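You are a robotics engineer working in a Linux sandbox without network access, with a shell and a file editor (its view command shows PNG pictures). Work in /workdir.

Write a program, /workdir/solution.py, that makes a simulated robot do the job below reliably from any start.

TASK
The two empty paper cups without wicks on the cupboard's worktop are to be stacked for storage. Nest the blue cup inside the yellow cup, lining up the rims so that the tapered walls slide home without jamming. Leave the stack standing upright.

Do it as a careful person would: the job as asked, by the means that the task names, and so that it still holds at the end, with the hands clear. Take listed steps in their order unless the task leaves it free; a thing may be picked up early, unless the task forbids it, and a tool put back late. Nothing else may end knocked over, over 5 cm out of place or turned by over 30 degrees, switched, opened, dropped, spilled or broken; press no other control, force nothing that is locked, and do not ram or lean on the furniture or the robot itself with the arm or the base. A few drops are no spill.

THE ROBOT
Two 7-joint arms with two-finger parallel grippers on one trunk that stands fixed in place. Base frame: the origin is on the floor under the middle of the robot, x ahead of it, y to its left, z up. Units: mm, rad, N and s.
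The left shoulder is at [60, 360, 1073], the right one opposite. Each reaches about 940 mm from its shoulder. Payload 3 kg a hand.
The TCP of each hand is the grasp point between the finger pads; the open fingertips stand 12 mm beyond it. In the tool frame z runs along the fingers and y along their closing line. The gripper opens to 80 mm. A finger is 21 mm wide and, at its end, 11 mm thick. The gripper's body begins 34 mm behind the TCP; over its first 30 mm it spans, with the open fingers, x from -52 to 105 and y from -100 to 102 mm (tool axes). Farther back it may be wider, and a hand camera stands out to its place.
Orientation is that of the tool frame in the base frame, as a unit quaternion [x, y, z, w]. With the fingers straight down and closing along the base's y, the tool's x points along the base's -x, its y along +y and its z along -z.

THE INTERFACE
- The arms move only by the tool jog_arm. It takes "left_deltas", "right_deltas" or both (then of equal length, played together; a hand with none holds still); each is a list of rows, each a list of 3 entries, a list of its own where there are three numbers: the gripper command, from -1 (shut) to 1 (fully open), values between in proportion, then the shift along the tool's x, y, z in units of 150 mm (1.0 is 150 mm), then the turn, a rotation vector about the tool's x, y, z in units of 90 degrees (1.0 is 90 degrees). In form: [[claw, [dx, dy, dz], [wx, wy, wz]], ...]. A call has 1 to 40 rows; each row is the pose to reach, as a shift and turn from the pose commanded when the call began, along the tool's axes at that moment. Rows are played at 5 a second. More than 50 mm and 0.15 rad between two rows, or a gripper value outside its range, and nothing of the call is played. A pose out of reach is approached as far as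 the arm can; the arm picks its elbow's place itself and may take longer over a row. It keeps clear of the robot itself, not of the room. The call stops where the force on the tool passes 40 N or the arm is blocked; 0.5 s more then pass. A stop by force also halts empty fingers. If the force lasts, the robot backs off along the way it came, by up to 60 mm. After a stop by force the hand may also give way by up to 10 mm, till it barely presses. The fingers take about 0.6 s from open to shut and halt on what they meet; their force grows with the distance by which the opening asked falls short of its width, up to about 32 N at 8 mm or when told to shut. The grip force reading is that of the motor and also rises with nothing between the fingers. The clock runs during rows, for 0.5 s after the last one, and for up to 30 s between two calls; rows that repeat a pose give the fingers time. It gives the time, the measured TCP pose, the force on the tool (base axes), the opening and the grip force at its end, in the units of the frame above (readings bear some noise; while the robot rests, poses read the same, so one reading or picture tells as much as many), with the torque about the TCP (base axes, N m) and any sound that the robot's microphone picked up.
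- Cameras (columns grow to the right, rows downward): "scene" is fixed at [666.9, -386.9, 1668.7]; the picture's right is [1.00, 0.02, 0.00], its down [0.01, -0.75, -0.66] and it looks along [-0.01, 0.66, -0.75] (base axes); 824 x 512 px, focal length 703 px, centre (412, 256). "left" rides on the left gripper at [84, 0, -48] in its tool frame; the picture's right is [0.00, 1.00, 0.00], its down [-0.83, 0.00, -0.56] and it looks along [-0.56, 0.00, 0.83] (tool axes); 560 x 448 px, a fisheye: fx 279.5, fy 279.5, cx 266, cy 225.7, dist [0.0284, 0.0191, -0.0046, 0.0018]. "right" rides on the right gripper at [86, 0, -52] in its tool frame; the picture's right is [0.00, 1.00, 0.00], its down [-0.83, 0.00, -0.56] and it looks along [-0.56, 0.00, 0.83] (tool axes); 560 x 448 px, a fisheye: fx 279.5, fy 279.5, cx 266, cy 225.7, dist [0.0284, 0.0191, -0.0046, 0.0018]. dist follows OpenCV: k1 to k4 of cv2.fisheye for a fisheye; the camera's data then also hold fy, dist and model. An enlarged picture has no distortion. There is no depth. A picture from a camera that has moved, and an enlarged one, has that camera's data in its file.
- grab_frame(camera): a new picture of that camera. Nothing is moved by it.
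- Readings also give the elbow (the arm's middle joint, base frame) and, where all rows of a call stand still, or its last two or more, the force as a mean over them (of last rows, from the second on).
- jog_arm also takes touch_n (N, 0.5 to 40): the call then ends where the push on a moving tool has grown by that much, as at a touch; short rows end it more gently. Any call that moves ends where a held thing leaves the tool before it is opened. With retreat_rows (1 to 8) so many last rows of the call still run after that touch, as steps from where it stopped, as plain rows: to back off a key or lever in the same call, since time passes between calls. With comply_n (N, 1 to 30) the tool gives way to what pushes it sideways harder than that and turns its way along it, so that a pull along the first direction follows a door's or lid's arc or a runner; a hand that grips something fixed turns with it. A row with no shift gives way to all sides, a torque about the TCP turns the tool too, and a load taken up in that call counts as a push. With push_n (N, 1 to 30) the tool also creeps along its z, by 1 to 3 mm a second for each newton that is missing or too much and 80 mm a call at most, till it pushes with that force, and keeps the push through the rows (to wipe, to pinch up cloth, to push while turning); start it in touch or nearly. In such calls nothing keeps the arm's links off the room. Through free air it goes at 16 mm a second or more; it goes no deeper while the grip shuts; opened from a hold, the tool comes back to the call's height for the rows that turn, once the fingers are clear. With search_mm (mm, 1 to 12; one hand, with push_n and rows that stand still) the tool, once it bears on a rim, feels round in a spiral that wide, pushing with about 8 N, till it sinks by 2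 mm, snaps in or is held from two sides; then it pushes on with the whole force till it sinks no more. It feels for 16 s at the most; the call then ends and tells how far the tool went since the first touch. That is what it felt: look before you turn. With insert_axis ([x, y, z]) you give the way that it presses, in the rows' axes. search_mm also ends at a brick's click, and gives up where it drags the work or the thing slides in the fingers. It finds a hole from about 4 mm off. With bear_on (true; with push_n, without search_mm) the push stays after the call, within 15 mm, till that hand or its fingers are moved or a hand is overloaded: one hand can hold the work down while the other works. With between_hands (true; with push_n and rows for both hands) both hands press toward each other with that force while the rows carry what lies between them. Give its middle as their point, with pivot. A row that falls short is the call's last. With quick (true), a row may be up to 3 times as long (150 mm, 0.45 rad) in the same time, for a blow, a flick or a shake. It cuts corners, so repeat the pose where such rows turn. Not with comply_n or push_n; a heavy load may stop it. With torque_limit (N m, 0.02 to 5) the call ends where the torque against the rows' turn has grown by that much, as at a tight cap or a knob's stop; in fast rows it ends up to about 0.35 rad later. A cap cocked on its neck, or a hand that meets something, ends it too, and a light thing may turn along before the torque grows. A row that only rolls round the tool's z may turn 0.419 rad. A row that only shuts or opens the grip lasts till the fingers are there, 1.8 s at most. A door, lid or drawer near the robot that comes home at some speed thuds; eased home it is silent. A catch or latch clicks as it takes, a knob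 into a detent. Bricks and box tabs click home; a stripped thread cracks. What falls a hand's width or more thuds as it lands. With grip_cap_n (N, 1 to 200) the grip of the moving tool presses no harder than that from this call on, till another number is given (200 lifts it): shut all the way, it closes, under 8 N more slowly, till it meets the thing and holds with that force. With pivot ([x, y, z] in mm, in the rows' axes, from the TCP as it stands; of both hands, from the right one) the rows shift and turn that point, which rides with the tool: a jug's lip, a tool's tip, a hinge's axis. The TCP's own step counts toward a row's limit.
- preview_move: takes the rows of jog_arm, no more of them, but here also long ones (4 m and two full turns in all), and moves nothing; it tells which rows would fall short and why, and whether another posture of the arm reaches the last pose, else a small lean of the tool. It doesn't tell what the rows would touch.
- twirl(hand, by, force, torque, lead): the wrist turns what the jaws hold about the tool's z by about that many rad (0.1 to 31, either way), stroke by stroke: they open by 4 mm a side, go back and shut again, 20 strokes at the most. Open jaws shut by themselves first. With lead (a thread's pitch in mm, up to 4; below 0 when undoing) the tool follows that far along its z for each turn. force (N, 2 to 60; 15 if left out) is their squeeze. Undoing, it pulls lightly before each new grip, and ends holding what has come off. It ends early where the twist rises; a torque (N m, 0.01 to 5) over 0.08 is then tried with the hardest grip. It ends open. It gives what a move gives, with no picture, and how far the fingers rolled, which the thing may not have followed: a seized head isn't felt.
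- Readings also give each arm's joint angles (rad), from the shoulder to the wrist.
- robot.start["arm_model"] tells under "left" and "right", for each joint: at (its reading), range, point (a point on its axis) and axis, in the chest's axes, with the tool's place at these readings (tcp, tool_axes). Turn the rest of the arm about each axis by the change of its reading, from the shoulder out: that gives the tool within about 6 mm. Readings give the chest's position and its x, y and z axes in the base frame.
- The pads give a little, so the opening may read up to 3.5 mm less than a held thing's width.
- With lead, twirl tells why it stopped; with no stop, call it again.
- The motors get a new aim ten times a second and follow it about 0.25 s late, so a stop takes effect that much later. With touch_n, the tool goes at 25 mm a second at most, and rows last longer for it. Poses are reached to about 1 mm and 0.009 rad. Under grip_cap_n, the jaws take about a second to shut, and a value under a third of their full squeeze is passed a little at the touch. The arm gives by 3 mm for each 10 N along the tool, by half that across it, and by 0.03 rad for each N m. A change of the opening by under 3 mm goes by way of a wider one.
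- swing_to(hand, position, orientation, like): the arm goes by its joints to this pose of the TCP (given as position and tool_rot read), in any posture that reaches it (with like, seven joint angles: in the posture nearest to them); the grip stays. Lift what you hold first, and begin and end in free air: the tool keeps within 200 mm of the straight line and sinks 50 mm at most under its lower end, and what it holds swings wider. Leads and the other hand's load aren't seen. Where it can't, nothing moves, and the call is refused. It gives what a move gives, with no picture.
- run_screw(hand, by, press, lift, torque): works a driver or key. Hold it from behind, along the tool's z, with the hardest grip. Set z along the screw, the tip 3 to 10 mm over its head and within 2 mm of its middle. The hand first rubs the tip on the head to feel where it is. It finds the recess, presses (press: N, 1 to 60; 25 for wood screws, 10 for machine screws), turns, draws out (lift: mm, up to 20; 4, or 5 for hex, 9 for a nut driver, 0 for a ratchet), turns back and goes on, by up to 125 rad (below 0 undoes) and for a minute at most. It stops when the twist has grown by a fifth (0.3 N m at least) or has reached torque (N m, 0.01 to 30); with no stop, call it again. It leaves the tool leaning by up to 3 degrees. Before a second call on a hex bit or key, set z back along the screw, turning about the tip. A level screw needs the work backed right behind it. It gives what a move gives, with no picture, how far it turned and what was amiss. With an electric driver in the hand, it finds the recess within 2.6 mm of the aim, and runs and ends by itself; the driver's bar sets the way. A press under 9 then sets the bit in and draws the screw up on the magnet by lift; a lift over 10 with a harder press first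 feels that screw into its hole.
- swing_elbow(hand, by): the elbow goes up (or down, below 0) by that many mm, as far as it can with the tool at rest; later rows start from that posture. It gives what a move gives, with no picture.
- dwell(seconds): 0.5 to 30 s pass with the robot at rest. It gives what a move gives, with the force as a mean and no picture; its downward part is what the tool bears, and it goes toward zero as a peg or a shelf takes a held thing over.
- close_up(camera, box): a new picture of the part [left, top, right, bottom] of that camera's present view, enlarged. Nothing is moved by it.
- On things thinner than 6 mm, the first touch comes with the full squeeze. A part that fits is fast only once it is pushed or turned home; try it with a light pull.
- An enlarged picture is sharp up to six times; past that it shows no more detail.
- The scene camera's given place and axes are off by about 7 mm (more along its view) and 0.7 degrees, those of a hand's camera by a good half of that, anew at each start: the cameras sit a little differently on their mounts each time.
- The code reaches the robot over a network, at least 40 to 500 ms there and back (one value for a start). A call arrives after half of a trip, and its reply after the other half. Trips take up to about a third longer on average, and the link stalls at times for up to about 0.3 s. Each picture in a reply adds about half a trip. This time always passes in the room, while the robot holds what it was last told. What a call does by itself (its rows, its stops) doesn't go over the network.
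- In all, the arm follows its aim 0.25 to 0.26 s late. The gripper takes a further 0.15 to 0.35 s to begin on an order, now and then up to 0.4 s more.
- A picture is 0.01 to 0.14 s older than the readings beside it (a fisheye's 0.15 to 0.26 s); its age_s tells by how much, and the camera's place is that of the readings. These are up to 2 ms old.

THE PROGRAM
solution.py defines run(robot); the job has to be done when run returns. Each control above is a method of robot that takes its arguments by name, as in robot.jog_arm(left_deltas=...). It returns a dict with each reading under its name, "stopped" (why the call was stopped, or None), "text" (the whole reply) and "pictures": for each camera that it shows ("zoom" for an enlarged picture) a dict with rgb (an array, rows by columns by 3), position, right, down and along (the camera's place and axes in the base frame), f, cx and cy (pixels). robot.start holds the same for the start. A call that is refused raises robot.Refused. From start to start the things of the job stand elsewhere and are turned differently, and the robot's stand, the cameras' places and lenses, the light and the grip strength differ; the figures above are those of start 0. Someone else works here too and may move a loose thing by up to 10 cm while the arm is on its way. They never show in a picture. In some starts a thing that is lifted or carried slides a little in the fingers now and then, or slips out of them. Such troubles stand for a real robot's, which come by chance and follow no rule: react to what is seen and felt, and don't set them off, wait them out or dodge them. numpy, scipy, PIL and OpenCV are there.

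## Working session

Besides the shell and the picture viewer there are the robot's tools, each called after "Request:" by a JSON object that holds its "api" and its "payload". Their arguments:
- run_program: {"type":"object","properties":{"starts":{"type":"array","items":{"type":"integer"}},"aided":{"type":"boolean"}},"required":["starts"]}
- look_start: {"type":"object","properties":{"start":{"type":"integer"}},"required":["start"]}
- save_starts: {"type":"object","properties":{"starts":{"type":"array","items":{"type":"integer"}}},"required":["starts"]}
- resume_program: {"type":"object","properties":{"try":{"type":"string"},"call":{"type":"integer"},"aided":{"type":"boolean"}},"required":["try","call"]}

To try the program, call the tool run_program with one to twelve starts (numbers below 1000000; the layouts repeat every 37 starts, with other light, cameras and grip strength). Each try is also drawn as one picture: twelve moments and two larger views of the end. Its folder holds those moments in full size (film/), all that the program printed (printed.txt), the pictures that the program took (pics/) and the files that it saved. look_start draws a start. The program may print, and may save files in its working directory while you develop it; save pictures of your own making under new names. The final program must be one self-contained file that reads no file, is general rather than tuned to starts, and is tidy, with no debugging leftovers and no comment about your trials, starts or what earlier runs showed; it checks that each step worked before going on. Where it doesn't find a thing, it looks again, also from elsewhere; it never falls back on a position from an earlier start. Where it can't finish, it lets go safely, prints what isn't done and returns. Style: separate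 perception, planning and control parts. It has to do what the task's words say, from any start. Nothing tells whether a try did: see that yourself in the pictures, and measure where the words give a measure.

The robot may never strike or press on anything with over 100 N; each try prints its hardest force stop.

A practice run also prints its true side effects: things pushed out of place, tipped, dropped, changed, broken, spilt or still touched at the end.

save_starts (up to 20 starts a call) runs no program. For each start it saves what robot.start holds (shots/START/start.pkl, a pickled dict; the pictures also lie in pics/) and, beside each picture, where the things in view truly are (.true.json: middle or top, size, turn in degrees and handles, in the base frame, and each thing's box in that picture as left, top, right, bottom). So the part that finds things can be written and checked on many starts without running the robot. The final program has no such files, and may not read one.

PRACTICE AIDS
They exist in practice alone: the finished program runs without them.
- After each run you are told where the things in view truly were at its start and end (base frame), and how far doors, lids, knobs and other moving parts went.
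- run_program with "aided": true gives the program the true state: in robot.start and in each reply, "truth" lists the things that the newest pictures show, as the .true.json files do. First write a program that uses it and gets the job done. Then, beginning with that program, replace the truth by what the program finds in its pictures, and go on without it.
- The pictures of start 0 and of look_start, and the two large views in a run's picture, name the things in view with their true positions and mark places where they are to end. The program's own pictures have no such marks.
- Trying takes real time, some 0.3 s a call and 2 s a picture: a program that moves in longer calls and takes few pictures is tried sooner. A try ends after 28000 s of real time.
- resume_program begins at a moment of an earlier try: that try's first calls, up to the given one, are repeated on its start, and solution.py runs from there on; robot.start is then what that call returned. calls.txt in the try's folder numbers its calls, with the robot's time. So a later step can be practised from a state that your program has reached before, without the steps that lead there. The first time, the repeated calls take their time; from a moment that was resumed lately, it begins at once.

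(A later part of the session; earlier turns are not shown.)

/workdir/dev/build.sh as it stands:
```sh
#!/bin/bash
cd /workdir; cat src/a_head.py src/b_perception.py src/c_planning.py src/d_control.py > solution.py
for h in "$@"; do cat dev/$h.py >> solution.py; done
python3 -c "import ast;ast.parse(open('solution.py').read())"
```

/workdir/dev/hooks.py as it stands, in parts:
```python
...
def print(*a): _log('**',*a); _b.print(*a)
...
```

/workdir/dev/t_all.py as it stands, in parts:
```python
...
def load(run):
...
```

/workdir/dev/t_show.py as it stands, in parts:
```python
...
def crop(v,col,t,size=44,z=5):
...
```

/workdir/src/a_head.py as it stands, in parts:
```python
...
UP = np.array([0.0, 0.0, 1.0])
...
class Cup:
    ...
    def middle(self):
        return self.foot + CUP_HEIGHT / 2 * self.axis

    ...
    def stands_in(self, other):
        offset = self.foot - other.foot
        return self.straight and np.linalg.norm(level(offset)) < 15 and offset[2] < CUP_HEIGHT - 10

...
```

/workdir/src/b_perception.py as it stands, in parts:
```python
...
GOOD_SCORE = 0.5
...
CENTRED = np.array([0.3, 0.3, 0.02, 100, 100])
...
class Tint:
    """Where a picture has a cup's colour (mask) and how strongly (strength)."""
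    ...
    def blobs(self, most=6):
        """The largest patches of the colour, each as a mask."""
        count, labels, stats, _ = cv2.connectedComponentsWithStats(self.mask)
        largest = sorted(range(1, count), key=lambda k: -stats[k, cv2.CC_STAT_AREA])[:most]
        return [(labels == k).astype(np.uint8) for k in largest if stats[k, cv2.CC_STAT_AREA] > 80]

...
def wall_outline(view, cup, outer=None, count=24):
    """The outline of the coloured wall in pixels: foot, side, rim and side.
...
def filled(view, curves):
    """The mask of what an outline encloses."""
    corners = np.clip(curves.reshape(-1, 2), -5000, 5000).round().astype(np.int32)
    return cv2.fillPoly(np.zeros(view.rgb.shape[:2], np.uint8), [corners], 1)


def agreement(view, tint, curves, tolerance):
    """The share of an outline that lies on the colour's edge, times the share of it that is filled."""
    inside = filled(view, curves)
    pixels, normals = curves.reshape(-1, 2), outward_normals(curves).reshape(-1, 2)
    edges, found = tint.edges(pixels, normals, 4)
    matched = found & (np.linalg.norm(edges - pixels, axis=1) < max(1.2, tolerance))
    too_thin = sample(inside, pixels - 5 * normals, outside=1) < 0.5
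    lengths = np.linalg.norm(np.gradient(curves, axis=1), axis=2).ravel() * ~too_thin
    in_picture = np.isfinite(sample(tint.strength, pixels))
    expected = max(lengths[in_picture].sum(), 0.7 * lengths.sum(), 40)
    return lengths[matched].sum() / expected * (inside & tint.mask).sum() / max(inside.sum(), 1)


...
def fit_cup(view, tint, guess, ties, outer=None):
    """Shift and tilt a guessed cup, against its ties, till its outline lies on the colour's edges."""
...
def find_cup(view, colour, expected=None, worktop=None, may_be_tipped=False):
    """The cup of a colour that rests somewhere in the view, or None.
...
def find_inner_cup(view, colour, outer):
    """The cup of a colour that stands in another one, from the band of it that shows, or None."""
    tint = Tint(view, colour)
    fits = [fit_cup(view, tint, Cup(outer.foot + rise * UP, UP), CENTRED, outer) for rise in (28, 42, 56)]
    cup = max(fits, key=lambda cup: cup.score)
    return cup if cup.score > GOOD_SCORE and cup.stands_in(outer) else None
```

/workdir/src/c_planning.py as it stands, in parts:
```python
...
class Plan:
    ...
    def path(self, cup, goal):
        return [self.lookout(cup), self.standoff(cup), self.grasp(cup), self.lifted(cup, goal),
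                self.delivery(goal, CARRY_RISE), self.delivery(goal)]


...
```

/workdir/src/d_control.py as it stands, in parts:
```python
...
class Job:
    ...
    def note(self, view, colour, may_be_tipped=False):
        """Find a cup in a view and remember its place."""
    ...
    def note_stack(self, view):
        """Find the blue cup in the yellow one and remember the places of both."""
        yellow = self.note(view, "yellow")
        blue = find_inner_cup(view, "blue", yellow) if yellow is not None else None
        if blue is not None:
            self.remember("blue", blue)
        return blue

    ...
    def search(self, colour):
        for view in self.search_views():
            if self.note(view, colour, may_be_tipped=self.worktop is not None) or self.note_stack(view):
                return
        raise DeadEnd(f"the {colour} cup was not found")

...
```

```bash
cd /workdir; grep -n "" runs/045_start63/log.txt | sed -n '/lower_in>let_go /,$p' | grep -v "press\|push_home" | cut -c1-165 | head -70; ls runs/045_start63/*.pkl | xargs -n1 basename | tr '\n' ' '
```

```text
39:46.1 lower_in>let_go r [789.1, -168.4, 1059.0] F [0.1, 0.3, -0.6] w 26.2 0.0  
40:47.5 seat>inspect>go r [724.2, -215.4, 1076.1] F [0.6, -0.8, 0.0] w 26.2 0.0  
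41:  pic 7 [([797.0, -200.0, 982.0], 0, 33.0), ([797.0, -200.0, 950.0], 0, 142.0)]
42:    find_cup yellow ([795.1, -200.4, 950.4], 0.0, 0.95)
43:    find_inner_cup blue ([796.3, -200.5, 981.1], 0.0, 0.52)
55:81.5 seat>inspect>go r [723.9, -216.9, 1076.0] F [0.2, 0.3, 0.6] w 61.3 0.0  
56:  pic 8 [([798.0, -199.0, 978.0], 0, 33.0), ([798.0, -199.0, 950.0], 0, 146.0)]
57:    find_cup yellow ([795.7, -199.6, 950.5], 0.0, 0.95)
58:    find_inner_cup blue None
59:** Setback: the blue cup is not seen in the yellow one.
60:84.6 _run_code>withdraw r [716.0, -217.6, 1109.8] F [0.2, -0.1, -0.1] w 61.3 0.0  
61:85.3 withdraw>rise_to r [716.1, -217.4, 1117.4] F [0.5, 0.1, 0.4] w 61.3 0.0  
62:86.5 withdraw>grip r [716.1, -217.4, 1117.4] F [-0.1, -0.7, 0.2] w 80.0 0.1  
63:  pic 9 [([798.0, -199.0, 978.0], 0, 33.0), ([798.0, -199.0, 950.0], 0, 146.0)]
64:    find_cup yellow ([795.1, -199.4, 950.4], 0.0, 0.93)
65:  pic 10 [([798.0, -199.0, 978.0], 0, 33.0), ([798.0, -199.0, 950.0], 0, 146.0)]
66:    find_cup blue None
67:    find_cup yellow ([795.1, -199.4, 950.4], 0.0, 0.93)
68:    find_inner_cup blue ([795.2, -199.6, 978.5], 0.0, 0.52)
69:93.1 seat>inspect>go r [723.5, -215.9, 1073.9] F [-1.0, -0.2, 1.0] w 80.0 0.0  
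70:  pic 11 [([798.0, -199.0, 978.0], 0, 33.0), ([798.0, -199.0, 950.0], 0, 146.0)]
71:    find_cup yellow ([795.8, -199.6, 950.5], 0.0, 0.95)
72:    find_inner_cup blue None
73:** Setback: the blue cup is not seen in the yellow one.
74:96.4 _run_code>withdraw r [714.2, -217.4, 1106.4] F [-0.4, -0.3, 0.4] w 80.0 0.1  
75:98.0 withdraw>rise_to r [714.1, -217.4, 1115.6] F [-0.2, -0.4, -0.5] w 80.0 0.0  
76:  pic 12 [([798.0, -199.0, 978.0], 0, 33.0), ([798.0, -199.0, 950.0], 0, 146.0)]
77:    find_cup yellow ([795.3, -199.4, 950.4], 0.0, 0.94)
78:  pic 13 [([798.0, -199.0, 978.0], 0, 33.0), ([798.0, -199.0, 950.0], 0, 146.0)]
79:    find_cup blue ([759.1, -208.0, 1047.5], 26.9, 0.63)
80:PLAN right lean 15 wall 1.0 ahead [0.98 0.21 0.  ] cost 0.0
81:106.8 stand_up>take>approach>travel>go r [664.7, -191.8, 1149.0] F [0.5, 0.3, -0.3] w 80.0 0.0  
82:  pic 14 [([798.0, -199.0, 978.0], 0, 33.0), ([798.0, -199.0, 950.0], 0, 146.0)]
83:    find_cup blue ([742.2, -201.9, 1049.9], 36.1, 0.6)
84:    find_cup yellow ([794.2, -199.3, 950.2], 0.0, 0.93)
85:113.0 stand_up>take>approach>go r [696.5, -171.2, 1101.6] F [0.4, -0.4, 0.8] w 64.9 0.1  
86:  pic 15 [([798.0, -199.0, 978.0], 0, 33.0), ([798.0, -199.0, 950.0], 0, 146.0)]
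87:    find_cup blue None
88:** Setback: the blue cup is not where it was seen.
89:119.1 _run_code>withdraw r [669.0, -171.8, 1123.1] F [-0.1, 0.2, -0.6] w 44.1 0.1  
90:120.5 withdraw>grip r [668.9, -171.8, 1123.8] F [-0.9, -0.2, 0.1] w 80.1 0.2  
91:  pic 16 [([798.0, -199.0, 978.0], 0, 33.0), ([798.0, -199.0, 950.0], 0, 146.0)]
92:    find_cup blue None
93:    find_cup yellow ([794.4, -199.4, 950.1], 0.0, 0.91)
94:    find_inner_cup blue ([798.4, -199.5, 975.7], 0.0, 0.84)
95:128.6 seat>inspect>go r [724.4, -215.2, 1069.7] F [-0.1, -0.4, 0.2] w 80.1 0.0  
96:  pic 17 [([798.0, -199.0, 978.0], 0, 33.0), ([798.0, -199.0, 950.0], 0, 146.0)]
97:    find_cup yellow ([795.3, -199.3, 950.4], 0.0, 0.95)
98:    find_inner_cup blue ([796.3, -199.4, 977.7], 0.0, 0.6)
110:162.5 seat>inspect>go r [724.1, -217.1, 1074.7] F [-0.6, 0.2, 0.5] w 61.3 0.0  
111:  pic 18 [([799.0, -202.0, 978.0], 0, 33.0), ([799.0, -202.0, 950.0], 0, 145.0)]
112:    find_cup yellow ([797.0, -201.5, 950.4], 0.0, 0.95)
113:    find_inner_cup blue ([798.1, -201.6, 977.4], 0.0, 0.54)
114:166.0 _run_code>stand_back>withdraw r [715.7, -218.0, 1108.3] F [-0.1, 0.5, 0.4] w 61.3 0.0  
115:166.8 stand_back>withdraw>rise_to r [715.2, -218.3, 1116.3] F [0.7, 0.2, -1.0] w 61.3 0.1  
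116:168.0 stand_back>withdraw>grip r [715.0, -218.1, 1116.3] F [0.4, 0.2, 1.0] w 80.1 0.0  
117:171.4 stand_back>park>travel>go r [359.8, -399.9, 1166.1] F [-0.1, -0.3, 0.5] w 80.1 0.0  
118:172.6 stand_back>park>travel>go r [362.0, -402.2, 1260.2] F [0.4, 0.2, -0.2] w 80.1 0.1  
119:** Done: the blue cup is nested in the yellow one, and the stack stands upright.
v01_approach.pkl v02_approach.pkl v03_straddle.pkl v04_check_hold.pkl v05_check_hold.pkl v06_check_hold.pkl v07_inspect.pkl v08_inspect.pkl v09_search_views.pkl v10_search_views.pkl v11_inspect.pkl v12_search_views.pkl v13_search_views.pkl v14_approach.pkl v15_approach.pkl v16_search_views.pkl v17_inspect.pkl v18_inspect.pkl 
```

```bash
cd /workdir; cat > dev/t63.py <<'E'
import sys; sys.path.insert(0,'dev')
from t_all import *
L=load('runs/045_start63'); ims=[]
for f,r,v in [L[k] for k in (7,10,12)]:
    y=find_cup(v,'yellow',None,910.); t=Tint(v,'blue')
    fits=[fit_cup(v,t,Cup(y.foot+rise*UP,UP),CENTRED,y) for rise in (28,42,56)]; b=max(fits,key=lambda c:c.score)
    print(f,[(c.middle.round(1).tolist(),round(float(c.score),2)) for c in fits])
    O=wall_outline(v,b,y).reshape(-1,2); c=O.mean(0).astype(int); x0,y0=c[0]-80,c[1]-70
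    rows=[]
    for src in (v.rgb.astype(np.uint8),np.dstack([t.mask*255]*3)):
        im=cv2.resize(src[y0:y0+130,x0:x0+160],None,fx=3,fy=3,interpolation=cv2.INTER_CUBIC)
        for p in O: cv2.circle(im,tuple(((p-[x0,y0]+0.5)*3).round().astype(int).tolist()),1,(255,0,0),-1)
        rows.append(im)
    ims.append(np.vstack(rows))
cv2.imwrite('pics/m.png',np.hstack(ims)[...,::-1])
E
python3 dev/t63.py; grep -h "find_inner" runs/04[1345]*/log.txt | sed -E 's/.*, ([0-9.]+)\)/\1/' | sort -n | tr '\n' ' '
```

```text
runs/045_start63/v08_inspect.pkl [([796.5, -199.3, 978.0], 0.47), ([796.5, -199.3, 978.0], 0.47), ([796.5, -199.3, 978.0], 0.47)]
runs/045_start63/v11_inspect.pkl [([796.7, -199.3, 977.9], 0.49), ([796.7, -199.3, 977.9], 0.49), ([796.7, -199.3, 977.9], 0.49)]
runs/045_start63/v13_search_views.pkl [([795.0, -199.4, 978.8], 0.69), ([795.1, -199.4, 978.7], 0.69), ([795.2, -199.4, 978.7], 0.69)]
    find_inner_cup blue None     find_inner_cup blue None 0.52 0.52 0.53 0.54 0.58 0.59 0.6 0.65 0.66 0.66 0.66 0.66 0.72 0.73 0.73 0.74 0.74 0.74 0.76 0.76 0.78 0.78 0.78 0.79 0.79 0.79 0.79 0.79 0.8 0.8 0.8 0.8 0.8 0.8 0.8 0.8 0.81 0.81 0.81 0.81 0.81 0.81 0.81 0.82 0.82 0.82 0.82 0.82 0.82 0.82 0.82 0.82 0.82 0.82 0.82 0.82 0.83 0.83 0.83 0.83 0.84 0.84 0.84 0.84 0.84 0.84 0.84 0.84 0.84 0.84 0.85 0.85 0.85 0.86 0.86 
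```

View /workdir/pics/m.png

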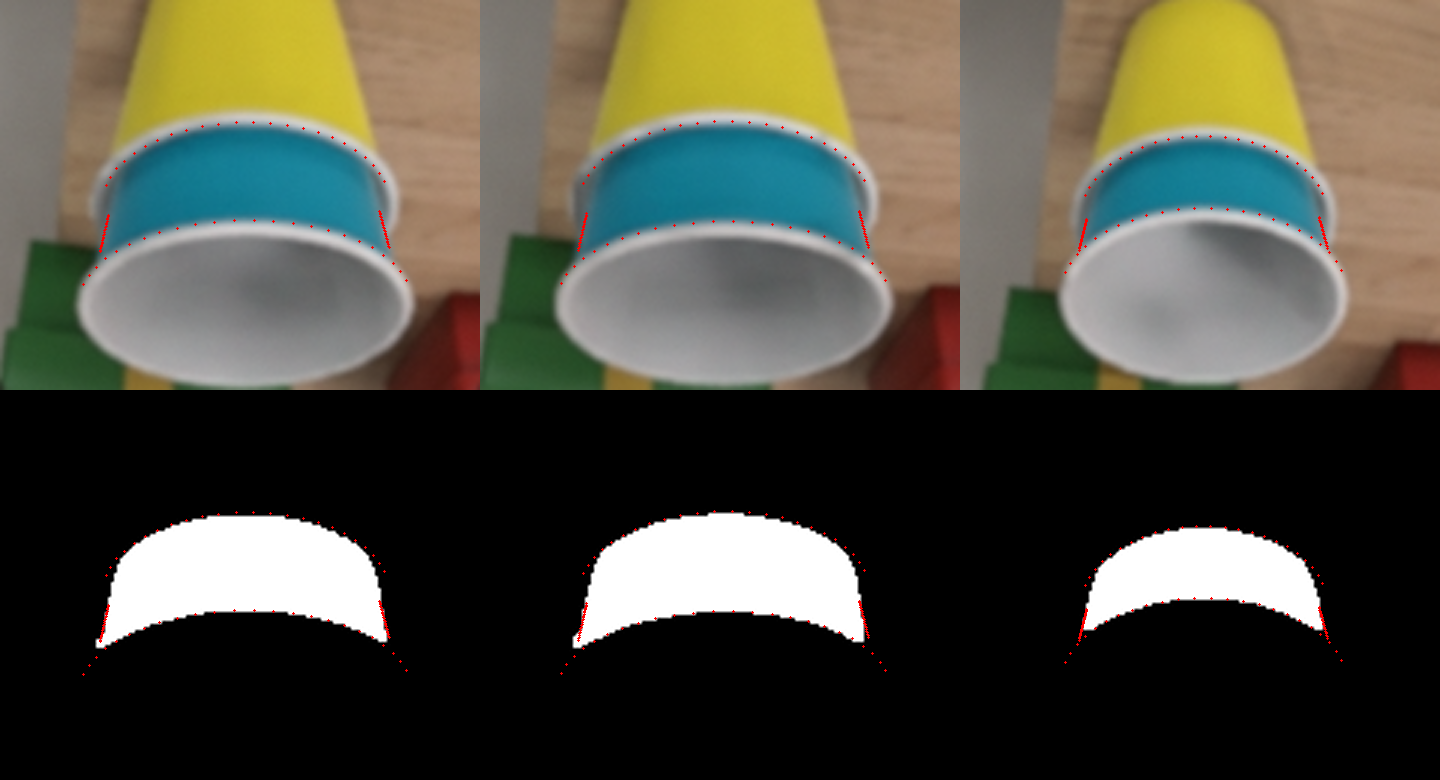

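```bash
cd /workdir; cat > dev/t_iou.py <<'E'
import sys; sys.path.insert(0,'dev')
from t_all import *
def job(run):
    res=[]; last=None
    for f,r,v in load(run):
        kind=f.split('_',2)[2][:-4]
        if kind.startswith('_') or kind in('seat','push_home','check_hold'): continue
        T=sorted([t for t in r['truth'] if t['name']=='paper cup'],key=lambda t:-t['centre'][2])
        if not T: continue
        if T[0]['centre'][2]<960 and kind!='approach': continue
        y=find_cup(v,'yellow',None,910.)
        if y is None: continue
        t=Tint(v,'blue'); fits=[fit_cup(v,t,Cup(y.foot+rise*UP,UP),CENTRED,y) for rise in (28,42,56)]
        def iou(c):
            band=filled(v,wall_outline(v,c,y))
            return max([(band&b).sum()/(band|b).sum() for b in t.blobs()],default=0)
        b=max(fits,key=iou)
        nested=960<T[0]['centre'][2]<990 and T[0]['tilt']<3
        res.append((nested,round(float(iou(b)),2),round(float(b.score),2),bool(b.stands_in(y)),round(float(b.middle[2]-T[0]['centre'][2]),1),T[0]['tilt'],f[5:]))
    return res
if __name__=='__main__':
    runs=[d for p in sys.argv[1:] for d in sorted(glob.glob(f'runs/{p}_*'))]
    with Pool(2) as p: R=sum(p.map(job,runs),[])
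    N=sorted([r for r in R if r[0]],key=lambda r:r[1]); O=sorted([r for r in R if not r[0] and r[3]],key=lambda r:-r[1])
    print(len(N),'nested; worst'); [print(*r) for r in N[:8]]; print('z err',min(r[4] for r in N),max(r[4] for r in N))
    print(len(R)-len(N),'other; best'); [print(*r) for r in O[:10]]
E
time OMP_NUM_THREADS=1 timeout 570 python3 dev/t_iou.py 045 044 043 041 027 028
```

```text
99 nested; worst
True 0.83 0.47 True 1.1 0 027_start79/v05_search_views.pkl
True 0.88 0.58 True 0.7 0 045_start63/v09_search_views.pkl
True 0.88 0.52 True 0.5 0 045_start63/v10_search_views.pkl
True 0.88 0.81 True -0.3 0 045_start66/v08_inspect.pkl
True 0.88 0.57 True -0.5 0 044_start82/v06_search_views.pkl
True 0.88 0.84 True -0.2 0 041_start48/v12_inspect.pkl
True 0.88 0.79 True -0.1 0 027_start77/v18_inspect.pkl
True 0.89 0.81 True -0.2 0 045_start60/v07_inspect.pkl
z err -2.4 1.1
111 other; best
False 0.78 0.25 True -39.0 33 027_start82/v26_views_from.pkl
False 0.76 0.24 True -40.1 33 027_start82/v43_views_from.pkl
False 0.73 0.29 True -10.6 0 027_start83/v06_approach.pkl
False 0.72 0.24 True -10.6 0 027_start83/v07_approach.pkl
False 0.71 0.16 True -6.2 28 044_start79/v08_straddle.pkl
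False 0.71 0.13 True -6.0 28 044_start79/v09_straddle.pkl
False 0.7 0.14 True -24.5 33 027_start82/v42_views_from.pkl
False 0.69 0.13 True -24.6 33 027_start82/v25_views_from.pkl
False 0.69 0.18 True 2.3 33 027_start82/v47_views_from.pkl
False 0.68 0.19 True -6.7 33 027_start82/v10_views_from.pkl
real	1m57.197s
user	2m58.898s
sys	0m2.906s
```

```bash
cd /workdir; python3 - <<'E'
def sub(path, old, new):
    s=open(path).read(); assert s.count(old)==1,(path,old,s.count(old)); open(path,'w').write(s.replace(old,new))
b='src/b_perception.py'; d='src/d_control.py'
sub(b,'''def agreement(''','''def overlap(mask, other):
    """The share of two masks that they have in common."""
    return (mask & other).sum() / (mask | other).sum()


def agreement(''')
sub(b,'''    inside = filled(view, curves)
    return Cup(cup.foot, axis, (inside & blob).sum() / (inside | blob).sum())
''','''    return Cup(cup.foot, axis, overlap(filled(view, curves), blob))
''')
sub(b,'''    return cup if cup.score > GOOD_SCORE and cup.stands_in(outer) else None
''','''    band = filled(view, wall_outline(view, cup, outer))
    covered = any(overlap(band, blob) > 0.8 for blob in tint.blobs())
    return cup if covered and cup.score > 0.35 and cup.stands_in(outer) else None
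''')
sub(d,'''            if self.note(view, colour, may_be_tipped=self.worktop is not None) or self.note_stack(view):
''','''            if self.note_stack(view) or self.note(view, colour, may_be_tipped=self.worktop is not None):
''')
E
dev/build.sh; sed -i 's/        res.append((nested,round(float(iou(b)),2)/        if (find_inner_cup(v,"blue",y) is not None)!=nested: print("WRONG",f,nested)\n&/' dev/t_iou.py; time OMP_NUM_THREADS=1 timeout 570 python3 dev/t_iou.py 045 044 043 041 027 028 035 029 022 021 | grep -v "^True\|^False"
```

```text
164 nested; worst
z err -2.4 2.2
134 other; best
real	3m37.360s
user	6m59.332s
sys	0m5.352s
```

```bash
cd /workdir; dev/build.sh hooks; diff <(cat src_v3/d_control.py) src/d_control.py | grep '^>' | cut -c1-130 | head -50
```

```text
> class Bump(Setback):
>     """The hand met something where the way was thought to be free."""
>     weight = 3
> 
> 
>             if not self.move(goal, step):
>                 raise Bump(f"the {self.side} arm was stopped on its way")
>     def note(self, view, colour, may_be_tipped=False):
>         cup = find_cup(view, colour, self.cups.get(colour), self.worktop, may_be_tipped)
>         for colour, cup in find_both_cups(views).items():
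>             self.remember(colour, cup)
>             self.stood[colour] = cup.foot
>             if self.note_stack(view) or self.note(view, colour, may_be_tipped=self.worktop is not None):
>         before = self.cups[colour]
>         cup = self.note(view, colour, may_be_tipped=not before.straight)
>             if self.arm.feel(self.plan.grasp(self.cups[colour]), 5):
>                 raise Bump(f"the hand met something on its way to the {colour} cup")
>         try:
>             self.approach(colour)
>             self.straddle(colour)
>         except Bump:
>             self.shunned.append(self.plan.grasp(self.cups[colour]))
>             raise
>             if not self.arm.can_follow([hover()]):
>                 if isinstance(setback, (Bump, DeadEnd)):
>                     self.doubted.update(OTHER_CUP)
```

Request:
{"api": "run_program", "payload": {"starts": [63,97,114,121], "aided": true}}

```text
start 63: the program ran to its end; ended at 91 s after 63 calls; force stops 0; side effects: none; picture: runs/046_start63/film.png
truly, at the start (base frame, mm): paper cup middle [648.0, -125.0, 950.0], turned 45.0 degrees; spare cup top [798.0, -200.0, 915.0], turned 143.0 degrees; index card middle [710.0, 135.0, 911.0], turned -91.0 degrees; index card middle [710.0, 305.0, 911.0], turned -92.0 degrees
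truly, at the end (base frame, mm): paper cup middle [798.0, -200.0, 978.0], turned 38.0 degrees; spare cup top [798.0, -200.0, 915.0], turned 150.0 degrees
Done: the blue cup is nested in the yellow one, and the stack stands upright.

start 97: the program ran to its end; ended at 153 s after 82 calls; force stops 0; side effects: none; picture: runs/046_start97/film.png
truly, at the start (base frame, mm): paper cup middle [625.0, 204.0, 950.0], turned 175.0 degrees; spare cup top [684.0, -142.0, 915.0], turned -172.0 degrees; paper cup middle [684.0, -142.0, 950.0], turned -172.0 degrees; index card middle [660.0, 350.0, 911.0], turned -91.0 degrees
truly, at the end (base frame, mm): paper cup middle [684.0, -141.0, 978.0], turned 151.0 degrees; spare cup top [684.0, -141.0, 915.0], turned -164.0 degrees
truly, parts that move: dial turns from 0 (shut) to 355 (open) degrees: 0 at the start, 0 to 0 on the way, 0 at the end
Done: the blue cup is nested in the yellow one, and the stack stands upright.

start 114: the program ran to its end; ended at 100 s after 62 calls; force stops 0; side effects: none; picture: runs/046_start114/film.png
truly, at the start (base frame, mm): paper cup middle [740.0, -5.0, 950.0], turned 5.0 degrees; spare cup top [668.0, -149.0, 915.0], turned 50.0 degrees; index card middle [591.0, 180.0, 911.0], turned -91.0 degrees; box lid middle [881.0, 40.0, 982.0], turned -86.0 degrees; index card middle [591.0, 350.0, 911.0], turned -93.0 degrees; paper cup middle [668.0, -149.0, 950.0], turned 50.0 degrees; gift box middle [881.0, 40.0, 946.0], turned -86.0 degrees; ink pad middle [850.0, 280.0, 917.0], turned -90.0 degrees
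truly, at the end (base frame, mm): paper cup middle [668.0, -149.0, 978.0], turned -2.0 degrees; spare cup top [668.0, -149.0, 915.0], turned 43.0 degrees; index card middle [591.0, 350.0, 911.0], turned -93.0 degrees
truly, parts that move: dial turns from 0 (shut) to 355 (open) degrees: 0 at the start, 0 to 0 on the way, 0 at the end
Done: the blue cup is nested in the yellow one, and the stack stands upright.

start 121: the program ran to its end; ended at 91 s after 63 calls; force stops 0; side effects: none; picture: runs/046_start121/film.png
truly, at the start (base frame, mm): paper cup middle [555.0, -400.0, 950.0], turned 76.0 degrees; spare cup top [433.0, -359.0, 915.0], turned 63.0 degrees; paper cup middle [433.0, -359.0, 950.0], turned 63.0 degrees
truly, at the end (base frame, mm): paper cup middle [435.0, -359.0, 978.0], turned 64.0 degrees; spare cup top [435.0, -359.0, 915.0], turned 64.0 degrees; paper cup middle [435.0, -359.0, 950.0], turned 64.0 degrees
Done: the blue cup is nested in the yellow one, and the stack stands upright.
```

```bash
cd /workdir; dev/build.sh; cp solution.py dev/good_v4.py; md5sum solution.py; awk '{ if (length($0)>120) print FILENAME": "FNR }' solution.py; grep -n -i "truth\|open(\|pickle\|_log\|trial" solution.py; python3 - <<'E'
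import ast,re
s=open('/workdir/solution.py').read(); t=ast.parse(s); names=set()
for n in ast.walk(t):
    if isinstance(n,(ast.FunctionDef,ast.ClassDef)): names.add(n.name)
    if isinstance(n,ast.Name) and isinstance(n.ctx,ast.Store): names.add(n.id)
    if isinstance(n,ast.Attribute) and isinstance(n.ctx,ast.Store): names.add(n.attr)
print([n for n in names if len(re.findall(r'\b'+n+r'\b',s))<2])
E
tail -3 solution.py
```

```text
458c3cecb9d64756bb4a6e90bcd301ef  solution.py
304:            lambda trial: np.append(soften(misfit(trial, edges, normals, found)), ties * trial),
['run']
        print("Done: the blue cup is nested in the yellow one, and the stack stands upright.")
    else:
        print(f"Not done: the blue cup is not nested home in the yellow one, since {setback}.")
```

Request:
{"api": "run_program", "payload": {"starts": [30,31,32,33,34,35,36]}}

```text
start 30: the program ran to its end; ended at 94 s after 62 calls; force stops 0; side effects: none; picture: runs/047_start30/film.png
truly, at the start (base frame, mm): paper cup middle [761.0, 126.0, 950.0], turned -121.0 degrees; spare cup top [729.0, -189.0, 915.0], turned 147.0 degrees; paper cup middle [729.0, -189.0, 950.0], turned 147.0 degrees; index card middle [660.0, 200.0, 911.0], turned -91.0 degrees
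truly, at the end (base frame, mm): paper cup middle [735.0, -187.0, 978.0], turned -128.0 degrees; spare cup top [735.0, -187.0, 915.0], turned 142.0 degrees
truly, parts that move: dial turns from 0 (shut) to 355 (open) degrees: 0 at the start, 0 to 0 on the way, 0 at the end
Done: the blue cup is nested in the yellow one, and the stack stands upright.

start 31: the program ran to its end; ended at 104 s after 66 calls; force stops 0; side effects: none; picture: runs/047_start31/film.png
truly, at the start (base frame, mm): paper cup middle [592.0, 216.0, 950.0], turned -94.0 degrees; spare cup top [776.0, 130.0, 915.0], turned -97.0 degrees; index card middle [660.0, 315.0, 911.0], turned -91.0 degrees
truly, at the end (base frame, mm): paper cup middle [774.0, 129.0, 978.0], turned -96.0 degrees; spare cup top [774.0, 129.0, 915.0], turned -96.0 degrees
truly, parts that move: dial turns from 0 (shut) to 355 (open) degrees: 0 at the start, 0 to 0 on the way, 0 at the end
Done: the blue cup is nested in the yellow one, and the stack stands upright.

start 32: the program ran to its end; ended at 193 s after 97 calls; force stops 0; side effects: none; picture: runs/047_start32/film.png
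truly, at the start (base frame, mm): paper cup middle [596.0, 46.0, 950.0], turned -90.0 degrees; spare cup top [802.0, 129.0, 915.0], turned 4.0 degrees; index card middle [660.0, 291.0, 911.0], turned -91.0 degrees; index card middle [660.0, 461.0, 911.0], turned -93.0 degrees; seedless watermelon candle middle [690.0, 630.0, 947.0], turned 180.0 degrees; rubber stamp middle [850.0, 450.0, 942.0], turned -90.0 degrees; paper cup middle [802.0, 129.0, 950.0], turned 4.0 degrees; ink pad middle [850.0, 330.0, 917.0], turned -90.0 degrees
truly, at the end (base frame, mm): paper cup middle [801.0, 131.0, 984.0], turned -75.0 degrees; spare cup top [801.0, 131.0, 915.0], turned 6.0 degrees
truly, parts that move: dial turns from 0 (shut) to 355 (open) degrees: 0 at the start, 0 to 0 on the way, 0 at the end
Done: the blue cup is nested in the yellow one, and the stack stands upright.

start 33: the program ran to its end; ended at 93 s after 59 calls; force stops 0; side effects: none; picture: runs/047_start33/film.png
truly, at the start (base frame, mm): paper cup middle [612.0, -47.0, 950.0], turned -88.0 degrees; spare cup top [673.0, -225.0, 915.0], turned 29.0 degrees; index card middle [741.0, 180.0, 911.0], turned -91.0 degrees; paper cup middle [673.0, -225.0, 950.0], turned 29.0 degrees
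truly, at the end (base frame, mm): paper cup middle [673.0, -226.0, 979.0], turned -105.0 degrees; spare cup top [673.0, -226.0, 915.0], turned 30.0 degrees
Done: the blue cup is nested in the yellow one, and the stack stands upright.

start 34: the program ran to its end; ended at 127 s after 83 calls; force stops 0; side effects: none; picture: runs/047_start34/film.png
truly, at the start (base frame, mm): paper cup middle [561.0, 42.0, 950.0], turned 104.0 degrees; spare cup top [759.0, -166.0, 915.0], turned -136.0 degrees; paper cup middle [759.0, -166.0, 950.0], turned -136.0 degrees; index card middle [660.0, 179.0, 911.0], turned -91.0 degrees
truly, at the end (base frame, mm): paper cup middle [758.0, -166.0, 979.0], turned 83.0 degrees; spare cup top [758.0, -166.0, 915.0], turned -142.0 degrees
Setback: the cup slipped out of the fingers.
Done: the blue cup is nested in the yellow one, and the stack stands upright.

start 35: the program ran to its end; ended at 166 s after 101 calls; force stops 0; side effects: none; picture: runs/047_start35/film.png
truly, at the start (base frame, mm): paper cup middle [703.0, -100.0, 950.0], turned -2.0 degrees; spare cup top [565.0, -57.0, 915.0], turned 163.0 degrees; paper cup middle [565.0, -57.0, 950.0], turned 163.0 degrees; index card middle [660.0, 117.0, 911.0], turned -91.0 degrees
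truly, at the end (base frame, mm): paper cup middle [567.0, -57.0, 982.0], turned 14.0 degrees; spare cup top [567.0, -57.0, 915.0], turned 164.0 degrees
Setback: the blue cup is not where it was seen.
Done: the blue cup is nested in the yellow one, and the stack stands upright.

start 36: the program ran to its end; ended at 167 s after 97 calls; force stops 0; side effects: none; picture: runs/047_start36/film.png
truly, at the start (base frame, mm): paper cup middle [598.0, 249.0, 950.0], turned -37.0 degrees; spare cup top [830.0, -220.0, 915.0], turned -141.0 degrees; index card middle [730.0, 180.0, 911.0], turned -91.0 degrees; index card middle [730.0, 350.0, 911.0], turned -93.0 degrees; paper cup middle [830.0, -220.0, 950.0], turned -141.0 degrees; ink pad middle [850.0, 280.0, 917.0], turned -90.0 degrees; rubber stamp middle [850.0, 400.0, 942.0], turned -90.0 degrees
truly, at the end (base frame, mm): paper cup middle [831.0, -214.0, 983.0], turned -63.0 degrees; spare cup top [831.0, -214.0, 915.0], turned -142.0 degrees
truly, parts that move: dial turns from 0 (shut) to 355 (open) degrees: 0 at the start, 0 to 0 on the way, 0 at the end
Done: the blue cup is nested in the yellow one, and the stack stands upright.
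```

```bash
cd /workdir; md5sum solution.py dev/good_v4.py; wc -l solution.py; ls runs | tail -30
```

```text
458c3cecb9d64756bb4a6e90bcd301ef  solution.py
458c3cecb9d64756bb4a6e90bcd301ef  dev/good_v4.py
1091 solution.py
042_start28
042_start29
043_start20
043_start57
043_start94
044_start77
044_start79
044_start82
044_start87
045_start111
045_start112
045_start116
045_start118
045_start124
045_start128
045_start60
045_start63
045_start64
045_start66
046_start114
046_start121
046_start63
046_start97
047_start30
047_start31
047_start32
047_start33
047_start34
047_start35
047_start36
```

Request:
{"api": "run_program", "payload": {"starts": [1003,2017,5021,7008,9030]}}

```text
start 1003: the program ran to its end; ended at 156 s after 101 calls; force stops 0; side effects: none; picture: runs/048_start1003/film.png
truly, at the start (base frame, mm): paper cup middle [871.0, 167.0, 950.0], turned 51.0 degrees; spare cup top [589.0, -171.0, 915.0], turned 36.0 degrees; paper cup middle [589.0, -171.0, 950.0], turned 36.0 degrees
truly, at the end (base frame, mm): paper cup middle [591.0, -169.0, 977.0], turned 22.0 degrees; spare cup top [591.0, -169.0, 915.0], turned 45.0 degrees
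truly, parts that move: dial turns from 0 (shut) to 355 (open) degrees: 0 at the start, 0 to 0 on the way, 0 at the end
Setback: the cup slipped out of the fingers.
Setback: the cup slipped out of the fingers.
Done: the blue cup is nested in the yellow one, and the stack stands upright.

start 2017: the program ran to its end; ended at 97 s after 62 calls; force stops 0; side effects: none; picture: runs/048_start2017/film.png
truly, at the start (base frame, mm): paper cup middle [712.0, -323.0, 950.0], turned -174.0 degrees; spare cup top [539.0, -461.0, 915.0], turned -18.0 degrees; paper cup middle [539.0, -461.0, 950.0], turned -18.0 degrees; box lid middle [562.0, -647.0, 982.0], turned -134.0 degrees; gift box middle [562.0, -647.0, 946.0], turned -134.0 degrees
truly, at the end (base frame, mm): paper cup middle [542.0, -460.0, 977.0], turned 170.0 degrees; spare cup top [542.0, -460.0, 915.0], turned -10.0 degrees; paper cup middle [542.0, -460.0, 950.0], turned -10.0 degrees; box lid middle [562.0, -647.0, 982.0], turned -134.0 degrees
truly, parts that move: dial turns from 0 (shut) to 355 (open) degrees: 0 at the start, 0 to 0 on the way, 0 at the end
Done: the blue cup is nested in the yellow one, and the stack stands upright.

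start 5021: the program ran to its end; ended at 96 s after 63 calls; force stops 0; side effects: none; picture: runs/048_start5021/film.png
truly, at the start (base frame, mm): paper cup middle [648.0, -125.0, 950.0], turned 45.0 degrees; spare cup top [798.0, -200.0, 915.0], turned 143.0 degrees
truly, at the end (base frame, mm): paper cup middle [797.0, -201.0, 978.0], turned 34.0 degrees; spare cup top [797.0, -201.0, 915.0], turned 146.0 degrees
Done: the blue cup is nested in the yellow one, and the stack stands upright.

start 7008: the program ran to its end; ended at 95 s after 63 calls; force stops 0; side effects: none; picture: runs/048_start7008/film.png
truly, at the start (base frame, mm): paper cup middle [614.0, -96.0, 950.0], turned -61.0 degrees; spare cup top [725.0, -156.0, 915.0], turned -20.0 degrees; index card middle [613.0, 230.0, 911.0], turned -91.0 degrees; index card middle [613.0, 400.0, 911.0], turned -92.0 degrees; box lid middle [903.0, 90.0, 982.0], turned -86.0 degrees; gift box middle [903.0, 90.0, 946.0], turned -86.0 degrees; paper cup middle [725.0, -156.0, 950.0], turned -20.0 degrees; ink pad middle [900.0, 330.0, 917.0], turned -90.0 degrees; rubber stamp middle [900.0, 450.0, 942.0], turned -90.0 degrees
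truly, at the end (base frame, mm): paper cup middle [725.0, -157.0, 979.0], turned -69.0 degrees; spare cup top [725.0, -157.0, 915.0], turned -24.0 degrees; index card middle [613.0, 400.0, 911.0], turned -92.0 degrees
Done: the blue cup is nested in the yellow one, and the stack stands upright.

start 9030: the program ran to its end; ended at 98 s after 59 calls; force stops 0; side effects: none; picture: runs/048_start9030/film.png
truly, at the start (base frame, mm): paper cup middle [871.0, 85.0, 950.0], turned -76.0 degrees; spare cup top [709.0, -126.0, 915.0], turned 99.0 degrees; paper cup middle [709.0, -126.0, 950.0], turned 99.0 degrees; index card middle [742.0, 180.0, 911.0], turned -91.0 degrees; index card middle [742.0, 350.0, 911.0], turned -92.0 degrees
truly, at the end (base frame, mm): paper cup middle [710.0, -129.0, 978.0], turned -112.0 degrees; spare cup top [710.0, -129.0, 915.0], turned 91.0 degrees
truly, parts that move: dial turns from 0 (shut) to 355 (open) degrees: 0 at the start, 0 to 0 on the way, 0 at the end
Done: the blue cup is nested in the yellow one, and the stack stands upright.
```

View /workdir/runs/048_start1003/film.png

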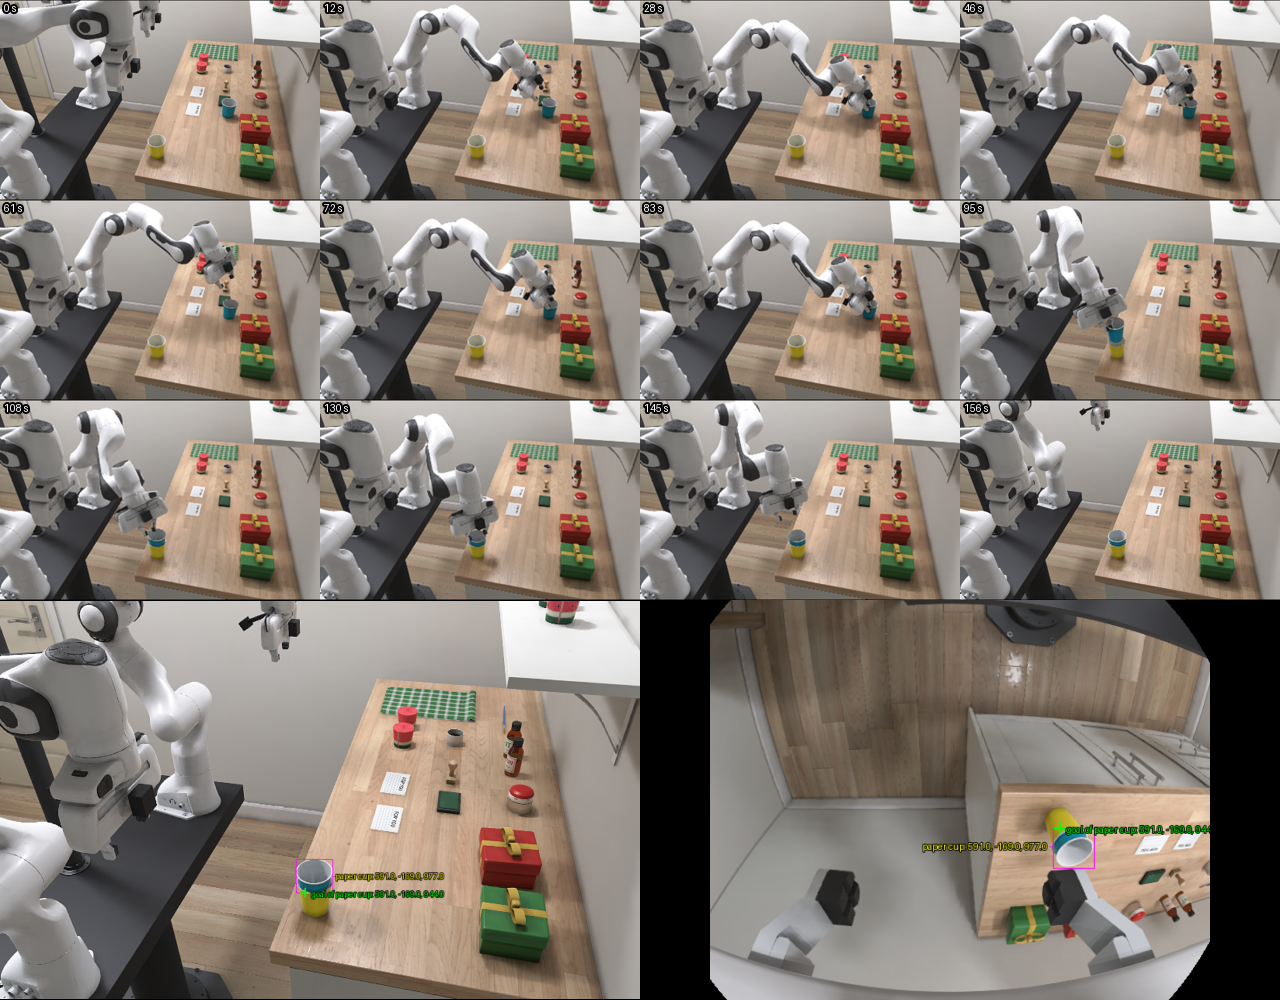

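```bash
cd /workdir; cat runs/048_start1003/printed.txt; ls runs/048_start1003 runs/048_start1003/film; cut -c1-200 runs/048_start1003/calls.txt | head -110
```

```text
Setback: the cup slipped out of the fingers.
Setback: the cup slipped out of the fingers.
Done: the blue cup is nested in the yellow one, and the stack stands upright.
runs/048_start1003:
calls.txt
film
film.png
pics
printed.txt
solution.py

runs/048_start1003/film:
00_0s.png
01_12s.png
02_28s.png
03_46s.png
04_61s.png
05_72s.png
06_83s.png
07_95s.png
08_108s.png
09_130s.png
10_145s.png
11_156s.png
1 6.9 s jog_arm
2 7.0 s preview_move
3 8.6 s jog_arm
4 11.1 s jog_arm
5 12.2 s dwell
6 12.3 s grab_frame
7 14.8 s jog_arm
8 15.9 s dwell
9 16.0 s grab_frame
10 18.9 s jog_arm
11 20.0 s dwell
12 20.2 s grab_frame
13 21.8 s jog_arm
14 22.9 s dwell
15 23.1 s grab_frame
16 27.4 s jog_arm
17 28.6 s dwell
18 30.8 s jog_arm
19 32.1 s jog_arm
20 33.5 s jog_arm
21 34.8 s dwell
22 35.9 s dwell
23 36.0 s grab_frame
24 39.5 s preview_move
25 40.9 s jog_arm
26 42.0 s dwell
27 42.2 s grab_frame
28 44.3 s jog_arm
29 45.4 s dwell
30 45.6 s grab_frame
31 48.4 s jog_arm
32 49.5 s dwell
33 49.7 s grab_frame
34 54.4 s jog_arm
35 55.5 s dwell
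36 57.7 s jog_arm
37 59.0 s jog_arm
38 60.7 s jog_arm
39 61.8 s dwell
40 62.9 s dwell
41 63.0 s grab_frame
42 66.1 s preview_move
43 67.5 s jog_arm
44 68.6 s dwell
45 68.8 s grab_frame
46 70.9 s jog_arm
47 72.0 s dwell
48 72.1 s grab_frame
49 75.0 s jog_arm
50 76.2 s dwell
51 76.3 s grab_frame
52 77.9 s jog_arm
53 79.1 s dwell
54 79.2 s grab_frame
55 83.4 s jog_arm
56 84.5 s dwell
57 86.3 s jog_arm
58 86.5 s preview_move
59 89.9 s jog_arm
60 91.0 s dwell
61 91.2 s grab_frame
62 92.2 s preview_move
63 94.0 s jog_arm
64 95.2 s dwell
65 95.3 s grab_frame
66 97.1 s jog_arm
67 99.7 s jog_arm
68 102.0 s jog_arm
69 103.6 s jog_arm
70 104.9 s jog_arm
71 106.0 s dwell
72 107.5 s jog_arm
73 107.6 s preview_move
74 109.0 s jog_arm
75 110.1 s dwell
76 110.3 s grab_frame
77 111.8 s preview_move
78 113.2 s jog_arm
79 114.6 s jog_arm
80 117.2 s jog_arm
81 118.7 s jog_arm
82 122.7 s jog_arm
83 123.5 s jog_arm
84 126.2 s dwell
85 130.2 s jog_arm
86 131.0 s jog_arm
87 133.6 s dwell
88 137.7 s jog_arm
89 138.5 s jog_arm
90 141.1 s dwell
91 142.3 s jog_arm
92 142.5 s preview_move
93 143.9 s jog_arm
94 145.0 s dwell
95 145.2 s grab_frame
96 148.0 s jog_arm
97 148.8 s jog_arm
98 150.1 s jog_arm
99 151.2 s dwell
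100 154.4 s jog_arm
101 155.7 s jog_arm
```

```bash
cd /workdir; python3 - <<'E'
from PIL import Image
import glob
ims=[]
for s in (2017,5021,7008,9030):
    im=Image.open(f'runs/048_start{s}/film.png').convert('RGB')
    ims.append(im.crop((0,600,640,1000)))
W=Image.new('RGB',(1280,800))
for i,im in enumerate(ims): W.paste(im,((i%2)*640,(i//2)*400))
W.save('dev/ends_048.png')
E
md5sum solution.py runs/048_start*/solution.py runs/047_start30/solution.py; grep -c Setback runs/04[78]_start*/printed.txt; grep -h Setback runs/047_start3[45]/printed.txt
```

```text
458c3cecb9d64756bb4a6e90bcd301ef  solution.py
458c3cecb9d64756bb4a6e90bcd301ef  runs/048_start1003/solution.py
458c3cecb9d64756bb4a6e90bcd301ef  runs/048_start2017/solution.py
458c3cecb9d64756bb4a6e90bcd301ef  runs/048_start5021/solution.py
458c3cecb9d64756bb4a6e90bcd301ef  runs/048_start7008/solution.py
458c3cecb9d64756bb4a6e90bcd301ef  runs/048_start9030/solution.py
458c3cecb9d64756bb4a6e90bcd301ef  runs/047_start30/solution.py
runs/047_start30/printed.txt:0
runs/047_start31/printed.txt:0
runs/047_start32/printed.txt:0
runs/047_start33/printed.txt:0
runs/047_start34/printed.txt:1
runs/047_start35/printed.txt:1
runs/047_start36/printed.txt:0
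runs/048_start1003/printed.txt:2
runs/048_start2017/printed.txt:0
runs/048_start5021/printed.txt:0
runs/048_start7008/printed.txt:0
runs/048_start9030/printed.txt:0
Setback: the cup slipped out of the fingers.
Setback: the blue cup is not where it was seen.
```

View /workdir/dev/ends_048.png

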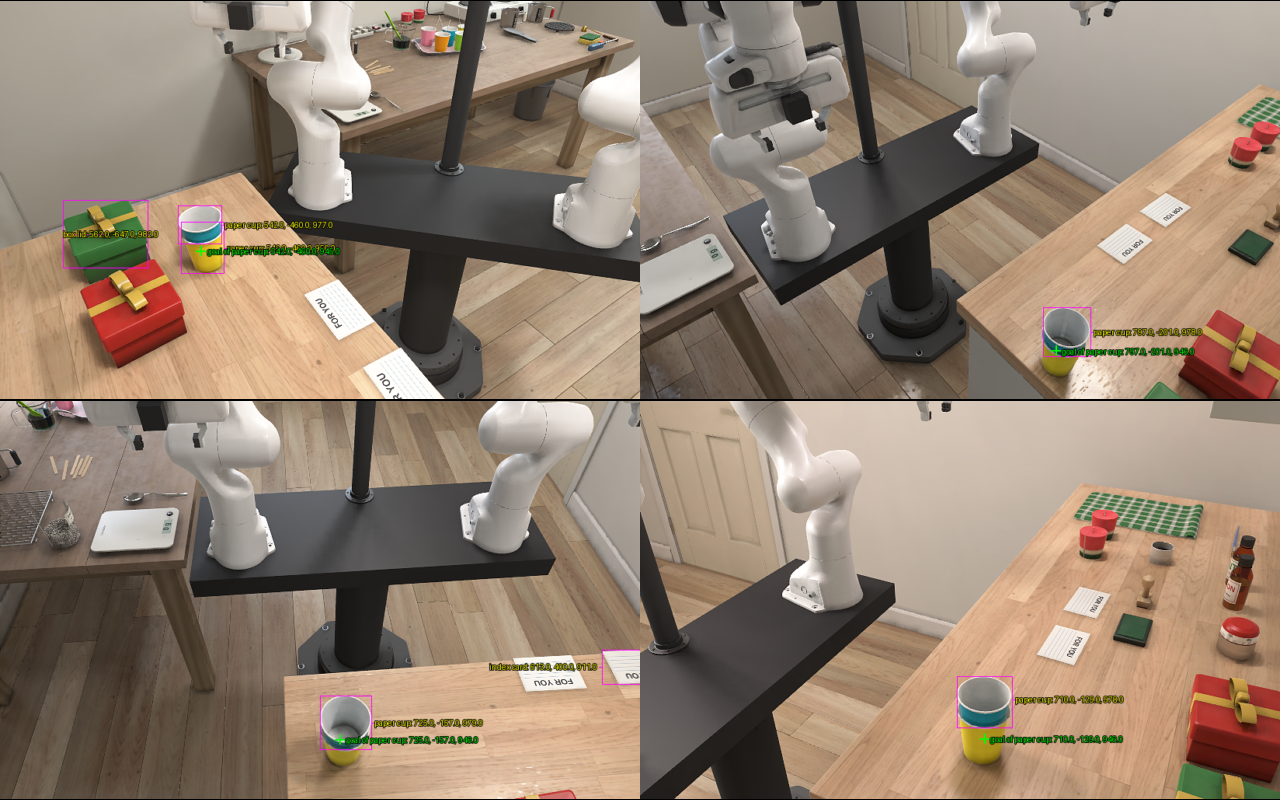

